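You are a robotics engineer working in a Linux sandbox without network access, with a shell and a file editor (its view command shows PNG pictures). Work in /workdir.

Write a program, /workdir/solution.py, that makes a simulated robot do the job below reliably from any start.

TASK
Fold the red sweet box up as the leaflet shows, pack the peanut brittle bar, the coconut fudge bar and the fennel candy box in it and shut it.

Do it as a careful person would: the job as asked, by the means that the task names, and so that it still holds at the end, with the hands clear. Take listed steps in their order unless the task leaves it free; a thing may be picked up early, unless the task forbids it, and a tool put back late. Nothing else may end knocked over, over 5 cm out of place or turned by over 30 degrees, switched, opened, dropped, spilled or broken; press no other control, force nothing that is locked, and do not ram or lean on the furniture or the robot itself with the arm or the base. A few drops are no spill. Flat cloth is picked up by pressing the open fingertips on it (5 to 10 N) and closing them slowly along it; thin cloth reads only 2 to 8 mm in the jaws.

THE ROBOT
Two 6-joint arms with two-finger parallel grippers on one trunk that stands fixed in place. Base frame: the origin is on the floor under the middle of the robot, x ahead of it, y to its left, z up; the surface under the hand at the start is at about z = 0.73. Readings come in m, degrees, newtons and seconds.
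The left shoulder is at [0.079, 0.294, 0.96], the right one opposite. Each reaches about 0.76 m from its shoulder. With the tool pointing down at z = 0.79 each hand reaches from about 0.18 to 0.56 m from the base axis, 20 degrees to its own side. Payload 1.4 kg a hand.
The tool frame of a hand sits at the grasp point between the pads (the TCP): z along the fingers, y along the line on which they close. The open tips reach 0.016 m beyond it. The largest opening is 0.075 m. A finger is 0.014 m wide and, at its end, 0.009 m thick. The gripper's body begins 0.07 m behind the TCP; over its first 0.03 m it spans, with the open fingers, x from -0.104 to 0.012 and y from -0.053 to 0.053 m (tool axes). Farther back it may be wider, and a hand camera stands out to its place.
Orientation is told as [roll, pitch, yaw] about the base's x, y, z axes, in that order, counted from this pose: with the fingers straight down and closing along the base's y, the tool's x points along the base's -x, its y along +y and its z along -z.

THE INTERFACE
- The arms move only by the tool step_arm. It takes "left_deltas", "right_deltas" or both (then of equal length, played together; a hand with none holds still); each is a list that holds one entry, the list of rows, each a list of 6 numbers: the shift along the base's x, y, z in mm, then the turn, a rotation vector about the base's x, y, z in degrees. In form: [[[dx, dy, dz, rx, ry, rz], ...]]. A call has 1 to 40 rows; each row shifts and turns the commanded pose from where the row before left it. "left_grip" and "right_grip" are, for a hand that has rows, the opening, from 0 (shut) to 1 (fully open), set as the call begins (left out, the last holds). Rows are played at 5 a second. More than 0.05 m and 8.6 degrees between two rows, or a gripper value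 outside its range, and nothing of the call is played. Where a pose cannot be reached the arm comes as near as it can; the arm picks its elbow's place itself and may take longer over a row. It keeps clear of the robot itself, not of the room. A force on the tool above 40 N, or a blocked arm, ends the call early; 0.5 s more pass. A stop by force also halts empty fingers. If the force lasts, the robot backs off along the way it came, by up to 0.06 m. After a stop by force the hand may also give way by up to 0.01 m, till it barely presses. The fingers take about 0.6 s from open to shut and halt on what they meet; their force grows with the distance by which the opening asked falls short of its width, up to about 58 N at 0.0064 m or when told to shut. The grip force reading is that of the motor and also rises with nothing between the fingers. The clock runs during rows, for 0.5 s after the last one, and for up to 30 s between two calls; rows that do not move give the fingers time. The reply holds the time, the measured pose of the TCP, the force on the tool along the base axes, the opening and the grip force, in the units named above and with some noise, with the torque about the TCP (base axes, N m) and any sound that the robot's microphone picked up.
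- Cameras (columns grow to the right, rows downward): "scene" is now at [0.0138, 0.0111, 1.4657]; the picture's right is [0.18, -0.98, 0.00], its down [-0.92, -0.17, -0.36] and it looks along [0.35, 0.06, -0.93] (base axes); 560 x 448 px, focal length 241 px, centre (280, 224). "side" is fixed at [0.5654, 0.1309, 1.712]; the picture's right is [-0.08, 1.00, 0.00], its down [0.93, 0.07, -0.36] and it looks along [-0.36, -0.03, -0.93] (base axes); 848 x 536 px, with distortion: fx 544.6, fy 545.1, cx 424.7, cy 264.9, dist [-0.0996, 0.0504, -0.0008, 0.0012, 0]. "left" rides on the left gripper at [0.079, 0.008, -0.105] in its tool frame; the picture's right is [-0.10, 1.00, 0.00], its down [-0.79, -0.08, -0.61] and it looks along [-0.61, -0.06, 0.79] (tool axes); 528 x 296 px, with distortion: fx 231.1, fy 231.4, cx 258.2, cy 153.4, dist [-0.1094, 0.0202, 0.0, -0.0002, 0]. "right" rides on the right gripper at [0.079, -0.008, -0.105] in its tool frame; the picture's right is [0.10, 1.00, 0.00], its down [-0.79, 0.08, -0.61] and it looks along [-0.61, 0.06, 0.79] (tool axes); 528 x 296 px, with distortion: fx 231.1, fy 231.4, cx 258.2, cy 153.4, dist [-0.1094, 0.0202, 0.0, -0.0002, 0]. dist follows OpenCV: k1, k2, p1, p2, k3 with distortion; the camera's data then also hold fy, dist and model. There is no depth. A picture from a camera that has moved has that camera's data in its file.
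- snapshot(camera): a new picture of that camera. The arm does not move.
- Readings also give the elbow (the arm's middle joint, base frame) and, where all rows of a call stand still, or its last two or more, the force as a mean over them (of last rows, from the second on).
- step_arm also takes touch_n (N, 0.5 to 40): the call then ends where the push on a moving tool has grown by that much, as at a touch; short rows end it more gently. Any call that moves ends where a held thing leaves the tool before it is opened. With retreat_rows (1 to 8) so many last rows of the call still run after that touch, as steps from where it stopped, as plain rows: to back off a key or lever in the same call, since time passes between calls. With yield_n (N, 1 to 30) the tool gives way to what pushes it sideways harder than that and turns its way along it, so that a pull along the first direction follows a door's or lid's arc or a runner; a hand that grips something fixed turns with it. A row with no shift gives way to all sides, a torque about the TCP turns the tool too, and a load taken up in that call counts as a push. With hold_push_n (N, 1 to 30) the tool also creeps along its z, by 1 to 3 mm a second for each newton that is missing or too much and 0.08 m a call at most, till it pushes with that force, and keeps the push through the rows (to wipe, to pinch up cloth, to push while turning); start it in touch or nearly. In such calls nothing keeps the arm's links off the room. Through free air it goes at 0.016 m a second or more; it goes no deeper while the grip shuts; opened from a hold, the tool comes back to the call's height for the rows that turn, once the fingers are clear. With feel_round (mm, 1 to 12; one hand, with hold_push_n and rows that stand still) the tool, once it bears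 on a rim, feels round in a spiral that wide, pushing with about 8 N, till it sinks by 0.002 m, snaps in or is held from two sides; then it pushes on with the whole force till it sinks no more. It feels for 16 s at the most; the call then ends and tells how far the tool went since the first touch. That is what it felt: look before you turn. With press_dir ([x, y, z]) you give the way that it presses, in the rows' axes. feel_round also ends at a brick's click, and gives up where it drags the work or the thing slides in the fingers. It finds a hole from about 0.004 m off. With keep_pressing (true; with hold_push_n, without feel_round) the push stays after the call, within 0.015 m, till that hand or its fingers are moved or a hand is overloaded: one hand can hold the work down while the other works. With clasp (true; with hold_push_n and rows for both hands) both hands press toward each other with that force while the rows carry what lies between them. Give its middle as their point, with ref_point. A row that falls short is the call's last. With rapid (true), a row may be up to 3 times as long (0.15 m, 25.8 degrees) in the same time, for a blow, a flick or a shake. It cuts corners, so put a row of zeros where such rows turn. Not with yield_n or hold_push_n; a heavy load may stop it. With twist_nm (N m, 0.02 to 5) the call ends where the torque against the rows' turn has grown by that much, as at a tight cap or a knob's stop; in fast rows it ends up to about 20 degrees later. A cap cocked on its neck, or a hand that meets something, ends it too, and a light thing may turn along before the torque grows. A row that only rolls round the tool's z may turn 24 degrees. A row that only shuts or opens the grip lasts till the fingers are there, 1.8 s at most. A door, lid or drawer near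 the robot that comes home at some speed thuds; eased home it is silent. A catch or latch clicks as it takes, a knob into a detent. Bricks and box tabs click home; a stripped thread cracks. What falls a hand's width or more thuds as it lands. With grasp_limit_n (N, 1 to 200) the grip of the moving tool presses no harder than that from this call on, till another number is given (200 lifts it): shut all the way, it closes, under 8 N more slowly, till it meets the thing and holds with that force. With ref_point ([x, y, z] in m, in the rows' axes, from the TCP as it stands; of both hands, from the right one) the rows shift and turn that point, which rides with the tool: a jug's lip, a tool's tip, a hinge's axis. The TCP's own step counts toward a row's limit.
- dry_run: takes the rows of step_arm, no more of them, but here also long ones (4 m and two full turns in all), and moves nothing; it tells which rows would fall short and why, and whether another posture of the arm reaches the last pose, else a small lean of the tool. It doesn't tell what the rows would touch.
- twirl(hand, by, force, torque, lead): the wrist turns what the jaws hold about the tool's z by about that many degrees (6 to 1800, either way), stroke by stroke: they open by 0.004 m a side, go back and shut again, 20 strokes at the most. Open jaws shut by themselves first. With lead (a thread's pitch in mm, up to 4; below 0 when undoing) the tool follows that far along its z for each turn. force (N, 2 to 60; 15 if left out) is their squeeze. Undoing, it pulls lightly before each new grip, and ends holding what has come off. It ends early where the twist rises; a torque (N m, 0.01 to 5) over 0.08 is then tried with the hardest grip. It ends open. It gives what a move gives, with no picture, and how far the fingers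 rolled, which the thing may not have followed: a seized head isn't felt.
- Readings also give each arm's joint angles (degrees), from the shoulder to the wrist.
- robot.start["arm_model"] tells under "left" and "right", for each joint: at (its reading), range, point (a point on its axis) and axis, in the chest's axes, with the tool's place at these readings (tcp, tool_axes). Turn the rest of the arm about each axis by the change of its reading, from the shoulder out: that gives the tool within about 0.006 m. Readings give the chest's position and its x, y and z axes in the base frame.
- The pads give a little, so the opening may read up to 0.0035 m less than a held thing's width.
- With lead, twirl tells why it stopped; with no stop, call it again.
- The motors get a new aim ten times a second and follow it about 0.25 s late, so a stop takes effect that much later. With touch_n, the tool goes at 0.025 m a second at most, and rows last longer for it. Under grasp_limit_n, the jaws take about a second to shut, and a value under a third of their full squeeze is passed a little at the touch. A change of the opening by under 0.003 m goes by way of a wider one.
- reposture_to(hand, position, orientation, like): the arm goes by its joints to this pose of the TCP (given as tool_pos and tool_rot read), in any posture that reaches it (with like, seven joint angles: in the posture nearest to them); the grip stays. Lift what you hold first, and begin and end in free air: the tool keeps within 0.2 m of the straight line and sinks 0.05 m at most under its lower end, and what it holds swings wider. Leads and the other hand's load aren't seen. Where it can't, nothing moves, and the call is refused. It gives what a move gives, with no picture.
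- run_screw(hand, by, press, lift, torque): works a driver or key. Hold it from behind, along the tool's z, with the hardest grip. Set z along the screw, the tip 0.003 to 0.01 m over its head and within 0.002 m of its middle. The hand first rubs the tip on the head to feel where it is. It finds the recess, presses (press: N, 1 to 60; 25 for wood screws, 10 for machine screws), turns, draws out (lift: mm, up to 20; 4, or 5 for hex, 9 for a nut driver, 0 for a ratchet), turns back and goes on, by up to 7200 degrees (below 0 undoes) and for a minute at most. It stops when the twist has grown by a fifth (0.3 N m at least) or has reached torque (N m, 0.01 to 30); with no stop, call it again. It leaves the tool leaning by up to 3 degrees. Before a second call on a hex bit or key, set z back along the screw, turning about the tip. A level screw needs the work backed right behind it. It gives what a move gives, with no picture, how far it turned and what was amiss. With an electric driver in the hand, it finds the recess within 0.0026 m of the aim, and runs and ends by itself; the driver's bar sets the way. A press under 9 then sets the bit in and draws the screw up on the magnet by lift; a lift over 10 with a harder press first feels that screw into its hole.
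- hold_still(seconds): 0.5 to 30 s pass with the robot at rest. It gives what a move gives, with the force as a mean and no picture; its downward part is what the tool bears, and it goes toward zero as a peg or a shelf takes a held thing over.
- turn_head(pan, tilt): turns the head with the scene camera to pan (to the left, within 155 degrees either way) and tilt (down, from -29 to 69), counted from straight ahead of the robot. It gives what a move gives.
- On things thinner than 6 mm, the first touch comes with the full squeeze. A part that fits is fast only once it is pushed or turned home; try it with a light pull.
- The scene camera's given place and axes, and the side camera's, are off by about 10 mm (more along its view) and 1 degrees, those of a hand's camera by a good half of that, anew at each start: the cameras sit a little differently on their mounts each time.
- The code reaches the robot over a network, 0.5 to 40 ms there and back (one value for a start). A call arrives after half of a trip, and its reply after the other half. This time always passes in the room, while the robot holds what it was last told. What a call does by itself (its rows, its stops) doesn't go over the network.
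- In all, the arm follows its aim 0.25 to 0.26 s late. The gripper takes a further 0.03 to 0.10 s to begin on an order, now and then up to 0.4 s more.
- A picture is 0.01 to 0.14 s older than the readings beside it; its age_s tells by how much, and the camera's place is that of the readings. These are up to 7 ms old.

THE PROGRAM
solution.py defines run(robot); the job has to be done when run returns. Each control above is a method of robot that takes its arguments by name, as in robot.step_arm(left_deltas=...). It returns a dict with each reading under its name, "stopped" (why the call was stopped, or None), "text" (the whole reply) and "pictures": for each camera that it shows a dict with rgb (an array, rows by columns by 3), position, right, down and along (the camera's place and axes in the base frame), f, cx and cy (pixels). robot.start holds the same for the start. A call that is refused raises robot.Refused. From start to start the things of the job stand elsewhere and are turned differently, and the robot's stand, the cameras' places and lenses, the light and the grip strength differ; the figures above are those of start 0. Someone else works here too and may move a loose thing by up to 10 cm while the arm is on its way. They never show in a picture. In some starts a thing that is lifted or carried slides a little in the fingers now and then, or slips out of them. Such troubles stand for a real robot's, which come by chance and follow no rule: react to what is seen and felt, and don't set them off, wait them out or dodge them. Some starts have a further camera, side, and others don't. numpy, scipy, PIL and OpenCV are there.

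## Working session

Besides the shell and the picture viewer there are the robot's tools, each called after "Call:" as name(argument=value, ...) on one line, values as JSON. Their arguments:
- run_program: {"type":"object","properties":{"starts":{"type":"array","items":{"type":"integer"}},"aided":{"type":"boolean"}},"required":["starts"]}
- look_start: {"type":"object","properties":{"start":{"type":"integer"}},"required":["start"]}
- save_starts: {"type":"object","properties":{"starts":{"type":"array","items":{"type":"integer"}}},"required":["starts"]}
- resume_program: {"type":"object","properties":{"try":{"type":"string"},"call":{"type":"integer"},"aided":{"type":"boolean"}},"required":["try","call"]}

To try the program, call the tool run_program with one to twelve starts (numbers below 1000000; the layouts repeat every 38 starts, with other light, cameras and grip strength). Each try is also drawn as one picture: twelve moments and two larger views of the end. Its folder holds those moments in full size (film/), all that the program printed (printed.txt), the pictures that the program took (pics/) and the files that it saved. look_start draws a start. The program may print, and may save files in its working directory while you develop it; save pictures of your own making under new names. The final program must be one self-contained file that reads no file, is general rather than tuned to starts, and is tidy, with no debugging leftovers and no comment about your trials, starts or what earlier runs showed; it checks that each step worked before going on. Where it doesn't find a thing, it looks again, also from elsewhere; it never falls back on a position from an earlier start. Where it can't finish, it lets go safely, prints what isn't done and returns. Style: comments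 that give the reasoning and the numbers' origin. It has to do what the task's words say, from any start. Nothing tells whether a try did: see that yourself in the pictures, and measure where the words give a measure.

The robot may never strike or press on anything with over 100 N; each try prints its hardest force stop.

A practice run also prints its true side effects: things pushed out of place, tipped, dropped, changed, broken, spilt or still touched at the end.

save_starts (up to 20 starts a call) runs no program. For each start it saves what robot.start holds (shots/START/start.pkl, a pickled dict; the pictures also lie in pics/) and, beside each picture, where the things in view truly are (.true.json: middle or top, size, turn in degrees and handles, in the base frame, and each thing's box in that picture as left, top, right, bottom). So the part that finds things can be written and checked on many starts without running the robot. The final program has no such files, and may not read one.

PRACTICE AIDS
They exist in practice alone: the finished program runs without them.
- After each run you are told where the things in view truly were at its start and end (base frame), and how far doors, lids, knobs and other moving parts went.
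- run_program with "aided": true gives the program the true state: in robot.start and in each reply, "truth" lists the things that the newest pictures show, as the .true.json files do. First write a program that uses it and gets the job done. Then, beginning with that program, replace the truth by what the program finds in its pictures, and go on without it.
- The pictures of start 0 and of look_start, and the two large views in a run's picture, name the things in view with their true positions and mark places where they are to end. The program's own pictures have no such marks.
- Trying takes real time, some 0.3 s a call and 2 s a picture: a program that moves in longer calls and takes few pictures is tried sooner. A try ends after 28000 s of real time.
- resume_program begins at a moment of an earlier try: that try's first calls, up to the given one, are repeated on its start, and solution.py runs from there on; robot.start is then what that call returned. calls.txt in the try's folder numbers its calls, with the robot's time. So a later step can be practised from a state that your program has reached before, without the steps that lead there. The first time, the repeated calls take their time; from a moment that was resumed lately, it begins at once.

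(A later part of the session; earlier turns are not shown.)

View /workdir/v/a.png

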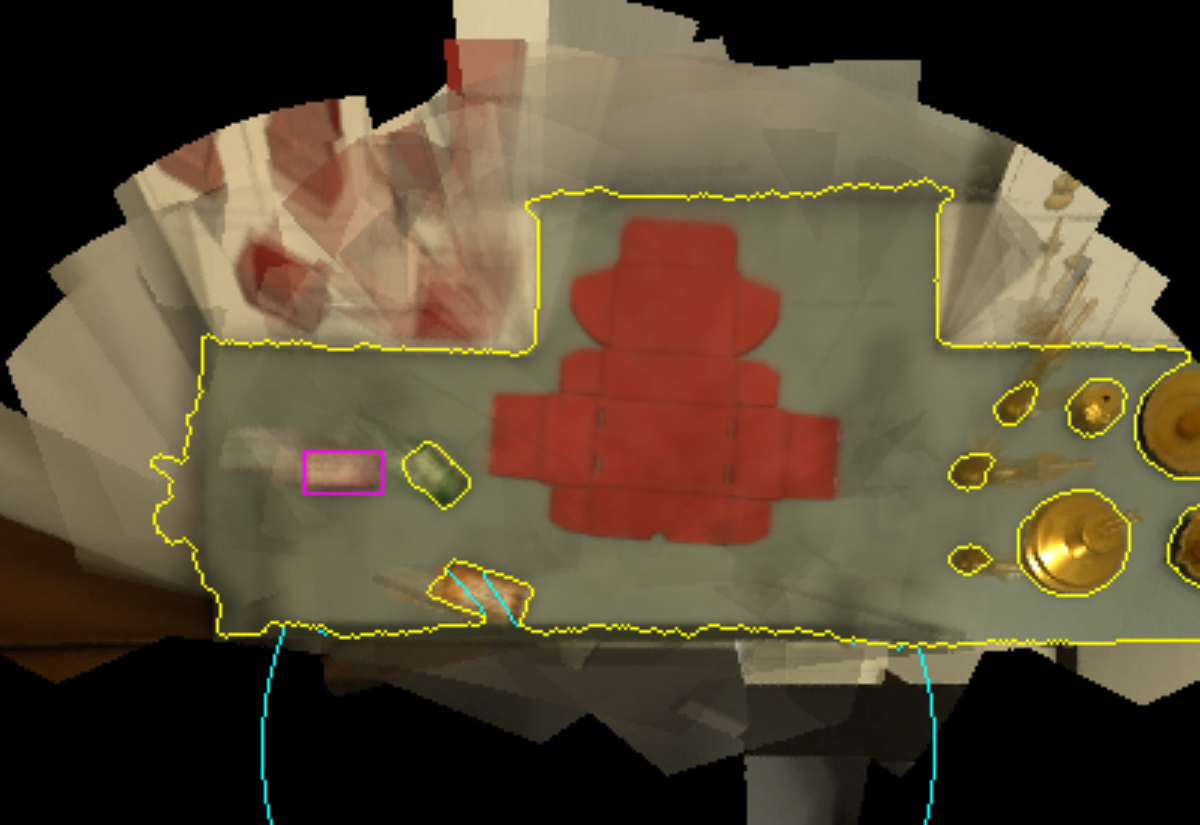

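```bash
cd /workdir; ls; wc -l src/*.py dev.py model.py core.py
```

```text
__pycache__
build.py
built.py
core.py
dev.py
dp.py
e1_walls.py
feas.py
geo.py
lib0.py
model.py
mont.py
pics
plan.py
runs
shots
solution.py
src
start0
survey.py
t1.py
t10.py
t11.py
t12.py
t13.py
t14.py
t15.py
t16.py
t17.py
t18.py
t19.py
t2.py
t20.py
t21.py
t22.py
t23.py
t24.py
t25.py
t26.py
t27.py
t28.py
t29.py
t3.py
t30.py
t31.py
t32.py
t33.py
t34.py
t35.py
t4.py
t5.py
t6.py
t7.py
t8.py
t9.py
v
vis0.py
   168 src/10_geometry.py
    90 src/20_blank.py
   150 src/30_arm.py
   248 src/40_hand.py
   340 src/50_sight.py
   124 src/60_job.py
    77 dev.py
   573 model.py
   154 core.py
  1924 total
```

```bash
cd /workdir; cat src/10_geometry.py src/20_blank.py src/30_arm.py
```

```text
"""Fold the red sweet box (a roll-end tray with a tuck lid), pack the three sweets in it and shut it.

Lengths are in mm, angles in degrees, forces in N. The world frame is the robot's base frame with z = 0 on the
table. Poses are 4 x 4 matrices, and most functions take whole arrays of them.

The box frame has its origin in the middle of the box's floor, y toward the lid and x toward the right side wall.
The box is symmetric, so every move is written for the right hand and the right side; the left hand plays it mirrored.
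"""
import cv2
import numpy as np
from scipy.ndimage import distance_transform_edt, map_coordinates
from scipy.optimize import least_squares
from scipy.spatial import cKDTree
from scipy.spatial.transform import Rotation

DEG = np.pi / 180
TABLE = 730                 # height of the table in the base frame
RIGHT, LEFT = 1, -1
EYE = np.eye(4)
X, Y, Z = np.eye(3)


class Trouble(Exception):
    """A step did not go as planned: the hands let go, and the program looks again before it goes on."""


# ---------------------------------------------------------------------------------------------------- geometry

def sin(a):
    return np.sin(a * DEG)


def cos(a):
    return np.cos(a * DEG)


def atan2(y, x):
    return np.arctan2(y, x) / DEG


def wrap(a):
    return (a + 180) % 360 - 180


def norm(v):
    return np.linalg.norm(v, axis=-1)


def unit(v):
    return v / np.maximum(norm(v), 1e-9)[..., None]


def dot(a, b):
    return (a * b).sum(-1)


def vector(*parts):
    return np.stack(np.broadcast_arrays(*parts), -1).astype(float)


def twist(axis, point=(0, 0, 0)):
    """Generator of the turns about a line."""
    matrix = np.zeros((4, 4))
    matrix[:3, :3] = np.cross(np.eye(3), axis)
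    matrix[:3, 3] = -matrix[:3, :3] @ point
    return matrix


def screw(generator, angle):
    angle = np.asarray(angle)[..., None, None]
    return EYE + sin(angle) * generator + (1 - cos(angle)) * (generator @ generator)


TWISTS = [twist(axis) for axis in (X, Y, Z)]


def rx(angle):
    return screw(TWISTS[0], angle)


def ry(angle):
    return screw(TWISTS[1], angle)


def rz(angle):
    return screw(TWISTS[2], angle)


def shift(offset):
    pose = np.tile(EYE, np.shape(offset)[:-1] + (1, 1))
    pose[..., :3, 3] = offset
    return pose


def frame(x, y, z, origin=(0, 0, 0)):
    pose = shift(origin + 0. * z)
    pose[..., :3, :3] = np.stack([x, y, z], -1)
    return pose


def nudge(step):
    """Pose from a shift and a rotation vector (six numbers)."""
    pose = shift(step[..., :3])
    turns = Rotation.from_rotvec(step[..., 3:].reshape(-1, 3), degrees=True)
    pose[..., :3, :3] = turns.as_matrix().reshape(pose[..., :3, :3].shape)
    return pose


def difference(a, b):
    """The shift and the rotation vector that lead from pose b to pose a."""
    turn = a[..., :3, :3] @ np.swapaxes(b[..., :3, :3], -1, -2)
    turn = Rotation.from_matrix(turn.reshape(-1, 3, 3)).as_rotvec(degrees=True).reshape(turn.shape[:-1])
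    return np.concatenate([a[..., :3, 3] - b[..., :3, 3], turn], -1)


def between(a, b, t):
    """Poses on the straight way from a to b."""
    part = nudge(np.multiply.outer(t, difference(b, a)))
    part[..., :3, :3] = part[..., :3, :3] @ a[:3, :3]
    part[..., :3, 3] += a[:3, 3]
    return part


inv = np.linalg.inv


def put(pose, points):
    """Points (one, or rows of them) carried by a pose or by an array of poses."""
    if np.ndim(points) == 1:
        return pose[..., :3, :3] @ points + pose[..., :3, 3]
    return points @ np.swapaxes(pose[..., :3, :3], -1, -2) + pose[..., None, :3, 3]


def lying(x, y, yaw):
    """Pose of a thing on the table."""
    return shift(vector(x, y, 0)) @ rz(yaw)


def place_of(pose):
    return vector(pose[..., 0, 3], pose[..., 1, 3], atan2(pose[..., 1, 0], pose[..., 0, 0]))


class Grid:
    """Square cells over a rectangle; arrays over it are indexed by x, then y."""

    def __init__(self, low, high, cell):
        self.low, self.cell = np.array(low, float), cell
        xs, ys = (np.arange(a, b, cell) for a, b in zip(low, high))
        self.points = vector(xs[:, None], ys, 0)
        self.shape = np.array(self.points.shape[:2])

    def index(self, points):
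        return (points[..., :2] - self.low) / self.cell

    def read(self, values, points):
        i = np.clip(np.rint(self.index(points)).astype(int), 0, self.shape - 1)
        return values[i[..., 0], i[..., 1]]

    def fill(self, *outlines):
        mask = np.zeros(self.shape, np.uint8)
        for outline in outlines:
            cv2.fillPoly(mask, [np.rint(16 * self.index(outline)[:, ::-1]).astype(np.int32)], 1, shift=4)
        return mask > 0

    def distance(self, mask):
        """Distance from the marked cells; negative among them."""
        return self.cell * (distance_transform_edt(~mask) - distance_transform_edt(mask)).astype(np.float32)


# ---------------------------------------------------------------------------------------------------- the box

CARD = 3                    # thickness; the creases turn about the card's middle


def mirrored(outline):
    return [(-x, y) for x, y in outline[::-1]]


def whole(half):
    return half + mirrored(half)


# The flat blank, measured in rectified pictures. For each panel: its parent, a point of its crease, the direction
# from the crease to its free end, and its outline (counterclockwise). Angles are 0 when flat, positive folded in.
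EAR = [(89.9, 62.8), (142, 62.8), (145.3, 65.5), (145.3, 106), (123, 119.5), (89.9, 122.5)]
PANELS = {
    'base': (None, (0, 0), X, whole([(93.3, -59), (93.3, 59)])),
    'front': ('base', (0, -59), -Y, whole([(0, -113.5), (7.4, -116.6), (10.5, -124), (89.9, -123.5), (89.9, -59)])),
    'back': ('base', (0, 59), Y, whole([(89.9, 59), (89.9, 123.8)])),
    'lid': ('back', (0, 123.8), Y, whole([(82, 123.8), (82, 238.5)])),
    'flap': ('lid', (0, 238.5), Y, whole([(78.3, 238.5), (78.3, 279), (75.8, 288), (69, 294.8), (60, 297.3)])),
}
SIDE_PANELS = {
    'front ear': ('front', (89.9, 0), X, [(x, -y) for x, y in EAR[::-1]]),
    'back ear': ('back', (89.9, 0), X, EAR),
    'outer': ('base', (93.3, 0), X, [(93.3, -60.3), (158.3, -60.3), (158.3, 60.3), (93.3, 60.3)]),
    'top': ('outer', (158.3, 0), X, [(158.3, -56), (165.1, -56), (165.1, 56), (158.3, 56)]),
    'inner': ('top', (165.1, 0), X, [(165.1, -56), (228.5, -54), (228.5, 54), (165.1, 56)]),
    'wing': ('lid', (82, 0), X, [(82, 126.5), (95, 129.5), (108, 137.5), (124, 153.5), (138.5, 175),
                                 (138.5, 212.5), (82, 232)]),
}


def on_side(name, side):
    return 'left ' + name if side == LEFT and name in SIDE_PANELS else name


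PANELS |= SIDE_PANELS
PANELS |= {on_side(name, LEFT): (on_side(parent, LEFT), (-x, y), -out, mirrored(outline))
           for name, (parent, (x, y), out, outline) in SIDE_PANELS.items()}
NAMES = list(PANELS)
PARENTS = [NAMES.index(parent or 'base') for parent, _, _, _ in PANELS.values()]
OUTLINES = [vector(*np.transpose(outline), CARD / 2) for _, _, _, outline in PANELS.values()]
CREASES = np.array([twist(np.cross(out, Z), (*point, CARD / 2)) for _, point, out, _ in PANELS.values()])
RIDES_ON = np.eye(len(NAMES), dtype=bool)           # [i, j]: panel i moves when crease j turns
for child, parent in enumerate(PARENTS):
    RIDES_ON[child] |= RIDES_ON[parent]

SHEET = Grid((-290, -185), (290, 360), 1)
OUTSIDE = [SHEET.distance(SHEET.fill(outline)) for outline in OUTLINES]      # in-plane distance from each panel
MIDDLE = np.array([0, 59, 0.])                      # the flat blank's centre of area


def frames(angles):
    """For each panel, the pose that takes it from the flat blank to its folded place in the box frame."""
    poses = screw(CREASES, [angles.get(name, 0) for name in NAMES])
    for child, parent in enumerate(PARENTS):
        poses[child] = poses[parent] @ poses[child]
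    return poses


def panel(name, angles):
    return frames(angles)[NAMES.index(name)]


def corners(angles):
    return np.vstack([put(pose, outline) for pose, outline in zip(frames(angles), OUTLINES)])


def card_distance(points, angles):
    """Distance from points in the box frame to the nearest panel."""
    nearest = np.inf
    for pose, outside in zip(inv(frames(angles)), OUTSIDE):
        flat = put(pose, points)
        nearest = np.minimum(nearest, np.hypot(np.maximum(SHEET.read(outside, flat), 0), flat[..., 2] - CARD / 2))
    return nearest - CARD / 2


def edge_samples(spacing):
    """Points along all panel outlines, with their outward normals and their panels' numbers."""
    rows = []
    for number, outline in enumerate(OUTLINES):
        for a, b in zip(outline, np.roll(outline, -1, 0)):
            count = int(norm(b - a) / spacing)
            rows += [(*(a + (b - a) * (i + .5) / count), *np.cross(unit(b - a), Z), number) for i in range(count)]
    rows = np.array(rows)
    return rows[:, :3], rows[:, 3:6], rows[:, 6].astype(int)


# ---------------------------------------------------------------------------------------------------- the arms

# The joints are soft. These figures, per joint from the shoulder out, were fitted to the hand cameras' true places.
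FRICTION = np.array([.27, .85, .6, .5, .42, .45])       # how far a moving joint trails its command
SAG = np.array([.03, -.1, .35, -.2, 0, .03])            # where it rests, counted from its command
SOFTNESS = 1 / DEG / np.array([72, 65, 80, 12, 12.5, 12.5])     # degrees for each N m of outer load
FLEX = np.array([0, .05, .01, .48, .86, .71])           # unread bending, degrees for each N m of the arm's weight
GIVE = np.array([.06, .07, .06, .07, .11, .1])          # unread share of the lag behind the command
MASSES = np.array([0, 1.4, 1, .5, .4, .6])              # kg, the link after each joint

# What differs from start to start, with its mean and spread: the six joints' zeros, the shift and turn of the
# shoulder, and the shift and turn of the tool.
ERROR_MEAN = np.array([0, 0, .3, 0, 0, 0, 0, 0, 0, 0, -.85, 0, 1.65, 0, 0, 0, 0, 0])
ERROR_SPREAD = np.array([.3, .4, .4, 3, 2, 3, 12, 4, 4, .2, .3, .2, .5, .5, .5, .3, .3, .3])


class Arm:
    """Where an arm truly is, and which commands put it where it should be."""

    def __init__(self, side, start):
        self.side, self.name = side, 'right' if side == RIGHT else 'left'
        model = start['arm_model'][self.name]
        self.live = [0, 1, 3, 4, 5, 6]                  # the third of the seven listed joints is a dummy
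        chest = Z * (1000 * start['chest position'][2] - TABLE)
        self.axes = unit(np.array(model['axis'], float)[self.live])
        self.pivots = 1000 * np.array(model['point'])[self.live] + chest
        self.twists = np.array([twist(axis, point) for axis, point in zip(self.axes, self.pivots)])
        self.zero = np.array(model['at'])[self.live]
        self.low, self.high = np.array(model['range'], float)[self.live].T
        left, _, right = np.linalg.svd(np.array(model['tool_axes']))
        self.tool = frame(*(left @ right), 1000 * np.array(model['tcp']) + chest)
        self.errors = ERROR_MEAN.copy()
        self.read(start)
        self.reset()

    def read(self, reply):
        roll, pitch, yaw = reply[self.name + '_tool_rot']
        position = 1000 * np.array(reply[self.name + '_tool_pos']) - TABLE * Z
        self.reported = shift(position) @ rz(yaw) @ ry(pitch) @ rx(roll) @ ry(180)
        # The joints are told to 0.1 degree only, so they are trimmed to fit the finer tool position.
        joints = np.array(reply[self.name + '_joint angles'])[self.live]
        pose, axes, points = self.forward(joints)
        lever = np.cross(axes, pose[:3, 3] - points) * DEG
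        self.joints = joints + lever @ np.linalg.solve(lever.T @ lever + 12 * np.eye(3), position - pose[:3, 3])
        self.width = 1000 * reply[self.name + '_gripper_width']

    def reset(self):
        """After a stop the robot takes the measured pose as its command."""
        self.command, self.commanded = self.reported, self.joints
        self.planned, self.lead = self.joints, np.zeros(6)
        self.aim = self.pose()
        self.force, self.point = np.zeros(3), np.zeros(3)

    def forward(self, joints):
        """The ideal arm's tool pose, joint axes and a point on each axis."""
        links = screw(self.twists, joints - self.zero)
        for i in range(1, 6):
            links[..., i, :, :] = links[..., i - 1, :, :] @ links[..., i, :, :]
        axes = dot(links[..., :3, :3], self.axes[:, None])
        points = dot(links[..., :3, :3], self.pivots[:, None]) + links[..., :3, 3]
        return links[..., 5, :, :] @ self.tool, axes, points

    def true(self, joints, lag=0, errors=None):
        """Like forward, with the arm's errors and its bending under its own weight."""
        errors = self.errors if errors is None else errors
        pose, axes, points = self.forward(joints)
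        centres = (points + points[..., [0, 2, 3, 4, 4, 5], :]) / 2
        centres[..., 4, :], centres[..., 5, :] = points[..., 5, :], put(pose, -100 * Z)
        outward = np.triu(np.ones((6, 6))) * MASSES
        weight = -9.81e-3 * np.cross(axes, outward @ centres - outward.sum(1)[:, None] * points)[..., 2]
        lag = lag + np.zeros(6)
        play = .2 * np.tanh(lag / .17) * (np.arange(6) == 0)        # backlash of the first joint
        pose, axes, points = self.forward(joints + errors[..., :6] + FLEX * weight + GIVE * lag + play)
        shoulder = shift(self.pivots[0]) @ nudge(errors[..., 6:12]) @ shift(-self.pivots[0])
        return shoulder @ pose @ nudge(errors[..., 12:]), axes, points

    def pose(self):
        return self.true(self.joints, self.joints - self.commanded)[0]

    def inverse(self, pose):
        """Joint readings for tool poses in closed form, good to a degree or so. The lengths are the arm model's."""
        x, y, z = np.moveaxis(pose[..., :3, :3], -1, 0)
        wrist = put(pose, np.array([-44, 0, -166.3])) - self.errors[6:9] - (*self.pivots[0, :2], self.pivots[1, 2])
        bearing = atan2(wrist[..., 1], wrist[..., 0])
        out, across = vector(cos(bearing), sin(bearing), 0), vector(-sin(bearing), cos(bearing), 0)
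        pitch = atan2(dot(z, out), z[..., 2]) % 360
        ahead = cos(pitch)[..., None] * out - sin(pitch)[..., None] * Z
        u, v = norm(wrist[..., :2]) - 20 - 74 * sin(pitch), wrist[..., 2] - 74 * cos(pitch)
        upper, fore, crook = 264, np.hypot(60, 245), atan2(60, 245)
        stretch = (u * u + v * v - upper ** 2 - fore ** 2) / (2 * upper * fore)
        bend = np.arccos(np.clip(stretch, -1, 1)) / DEG
        shoulder = atan2(u, v) - atan2(fore * sin(bend), upper + fore * cos(bend))
        elbow = bend + crook
        joints = vector(self.side * bearing, shoulder, elbow - 200 * np.maximum(stretch - 1, 0),
                        pitch - shoulder - elbow, np.arccos(np.clip(self.side * dot(z, across), -1, 1)) / DEG,
                        self.side * atan2(-dot(ahead, y), dot(ahead, x)))
        return joints - self.errors[:6]

    def margin(self, joints):
        """Degrees to the nearest joint limit; an elbow under 25 degrees counts as stretched out."""
        return np.minimum(np.minimum(joints - self.low, self.high - joints).min(-1), joints[..., 2] - 25)

    def solve(self, poses, lag=0, joints=None):
        """Joint readings at which the tool truly has these poses, and by how much each pose is missed."""
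        joints = self.inverse(poses) if joints is None else joints
        weights = np.array([1, 1, 1, 3.5, 3.5, 3.5])                # a degree counts as 3.5 mm
        for _ in range(10):
            joints = np.clip(joints, self.low + .6, self.high - .6)
            pose, axes, points = self.true(joints, lag)
            miss = difference(poses, pose) * weights
            if np.abs(miss).max() < .05:
                break
            effect = np.concatenate([np.cross(axes, pose[..., None, :3, 3] - points) * DEG, axes], -1) * weights
            normal = effect @ np.swapaxes(effect, -1, -2) + .003 * np.eye(6)
            joints = joints + np.clip(np.linalg.solve(normal, effect @ miss[..., None])[..., 0], -15, 15)
        return np.clip(joints, self.low + .6, self.high - .6), norm(miss)

    def torques(self, joints, force, point):
        """N m at each joint for a force at a point of the tool."""
        pose, axes, points = self.forward(joints)
        return np.cross(axes, put(pose, point)[..., None, :] - points) @ force / 1000

    def rows(self, poses, force, point):
        """Rows for step_arm that take the tool through the poses while its push changes to the given force.

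        Each joint is commanded ahead by its friction, in the direction in which it moves, and by its share of the
        force: that is all that makes the soft arm arrive within a millimetre, or press with a known force.
        """
        joints, miss = self.solve(poses, -self.lead)
        if miss.max() > 20:
            raise Trouble(f'the {self.name} arm cannot reach')
        share = np.linspace(0, 1, len(poses) + 1)[1:, None]
        load = SOFTNESS * ((1 - share) * self.torques(joints, self.force, self.point)
                           + share * self.torques(joints, force, point))
        joints = self.solve(poses, -self.lead - load, joints)[0]
        pressing = self.force.any()
        last = self.planned if pressing else self.joints
        leads = [self.lead if pressing else self.commanded - self.joints + SAG]
        for change in np.diff(np.vstack([last, joints]), axis=0):
            leads.append(np.clip(leads[-1] + 4 * change, -FRICTION, FRICTION))
        joints = self.solve(poses, -np.array(leads[1:]) - load, joints)[0]
        commanded = np.clip(joints + leads[1:] + load - SAG, self.low + .6, self.high - .6)
        commands = np.concatenate([[self.command], self.forward(commanded)[0]])
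        self.command, self.commanded, self.planned, self.lead = commands[-1], commanded[-1], joints[-1], leads[-1]
        self.aim, self.force, self.point = poses[-1], force, point
        rows = difference(commands[1:], commands[:-1])
        parts = 1 + np.maximum(norm(rows[:, :3]) / 49, norm(rows[:, 3:]) / 8.5).astype(int)     # a row's limits
        return np.repeat(rows / parts[:, None], parts, 0)
```

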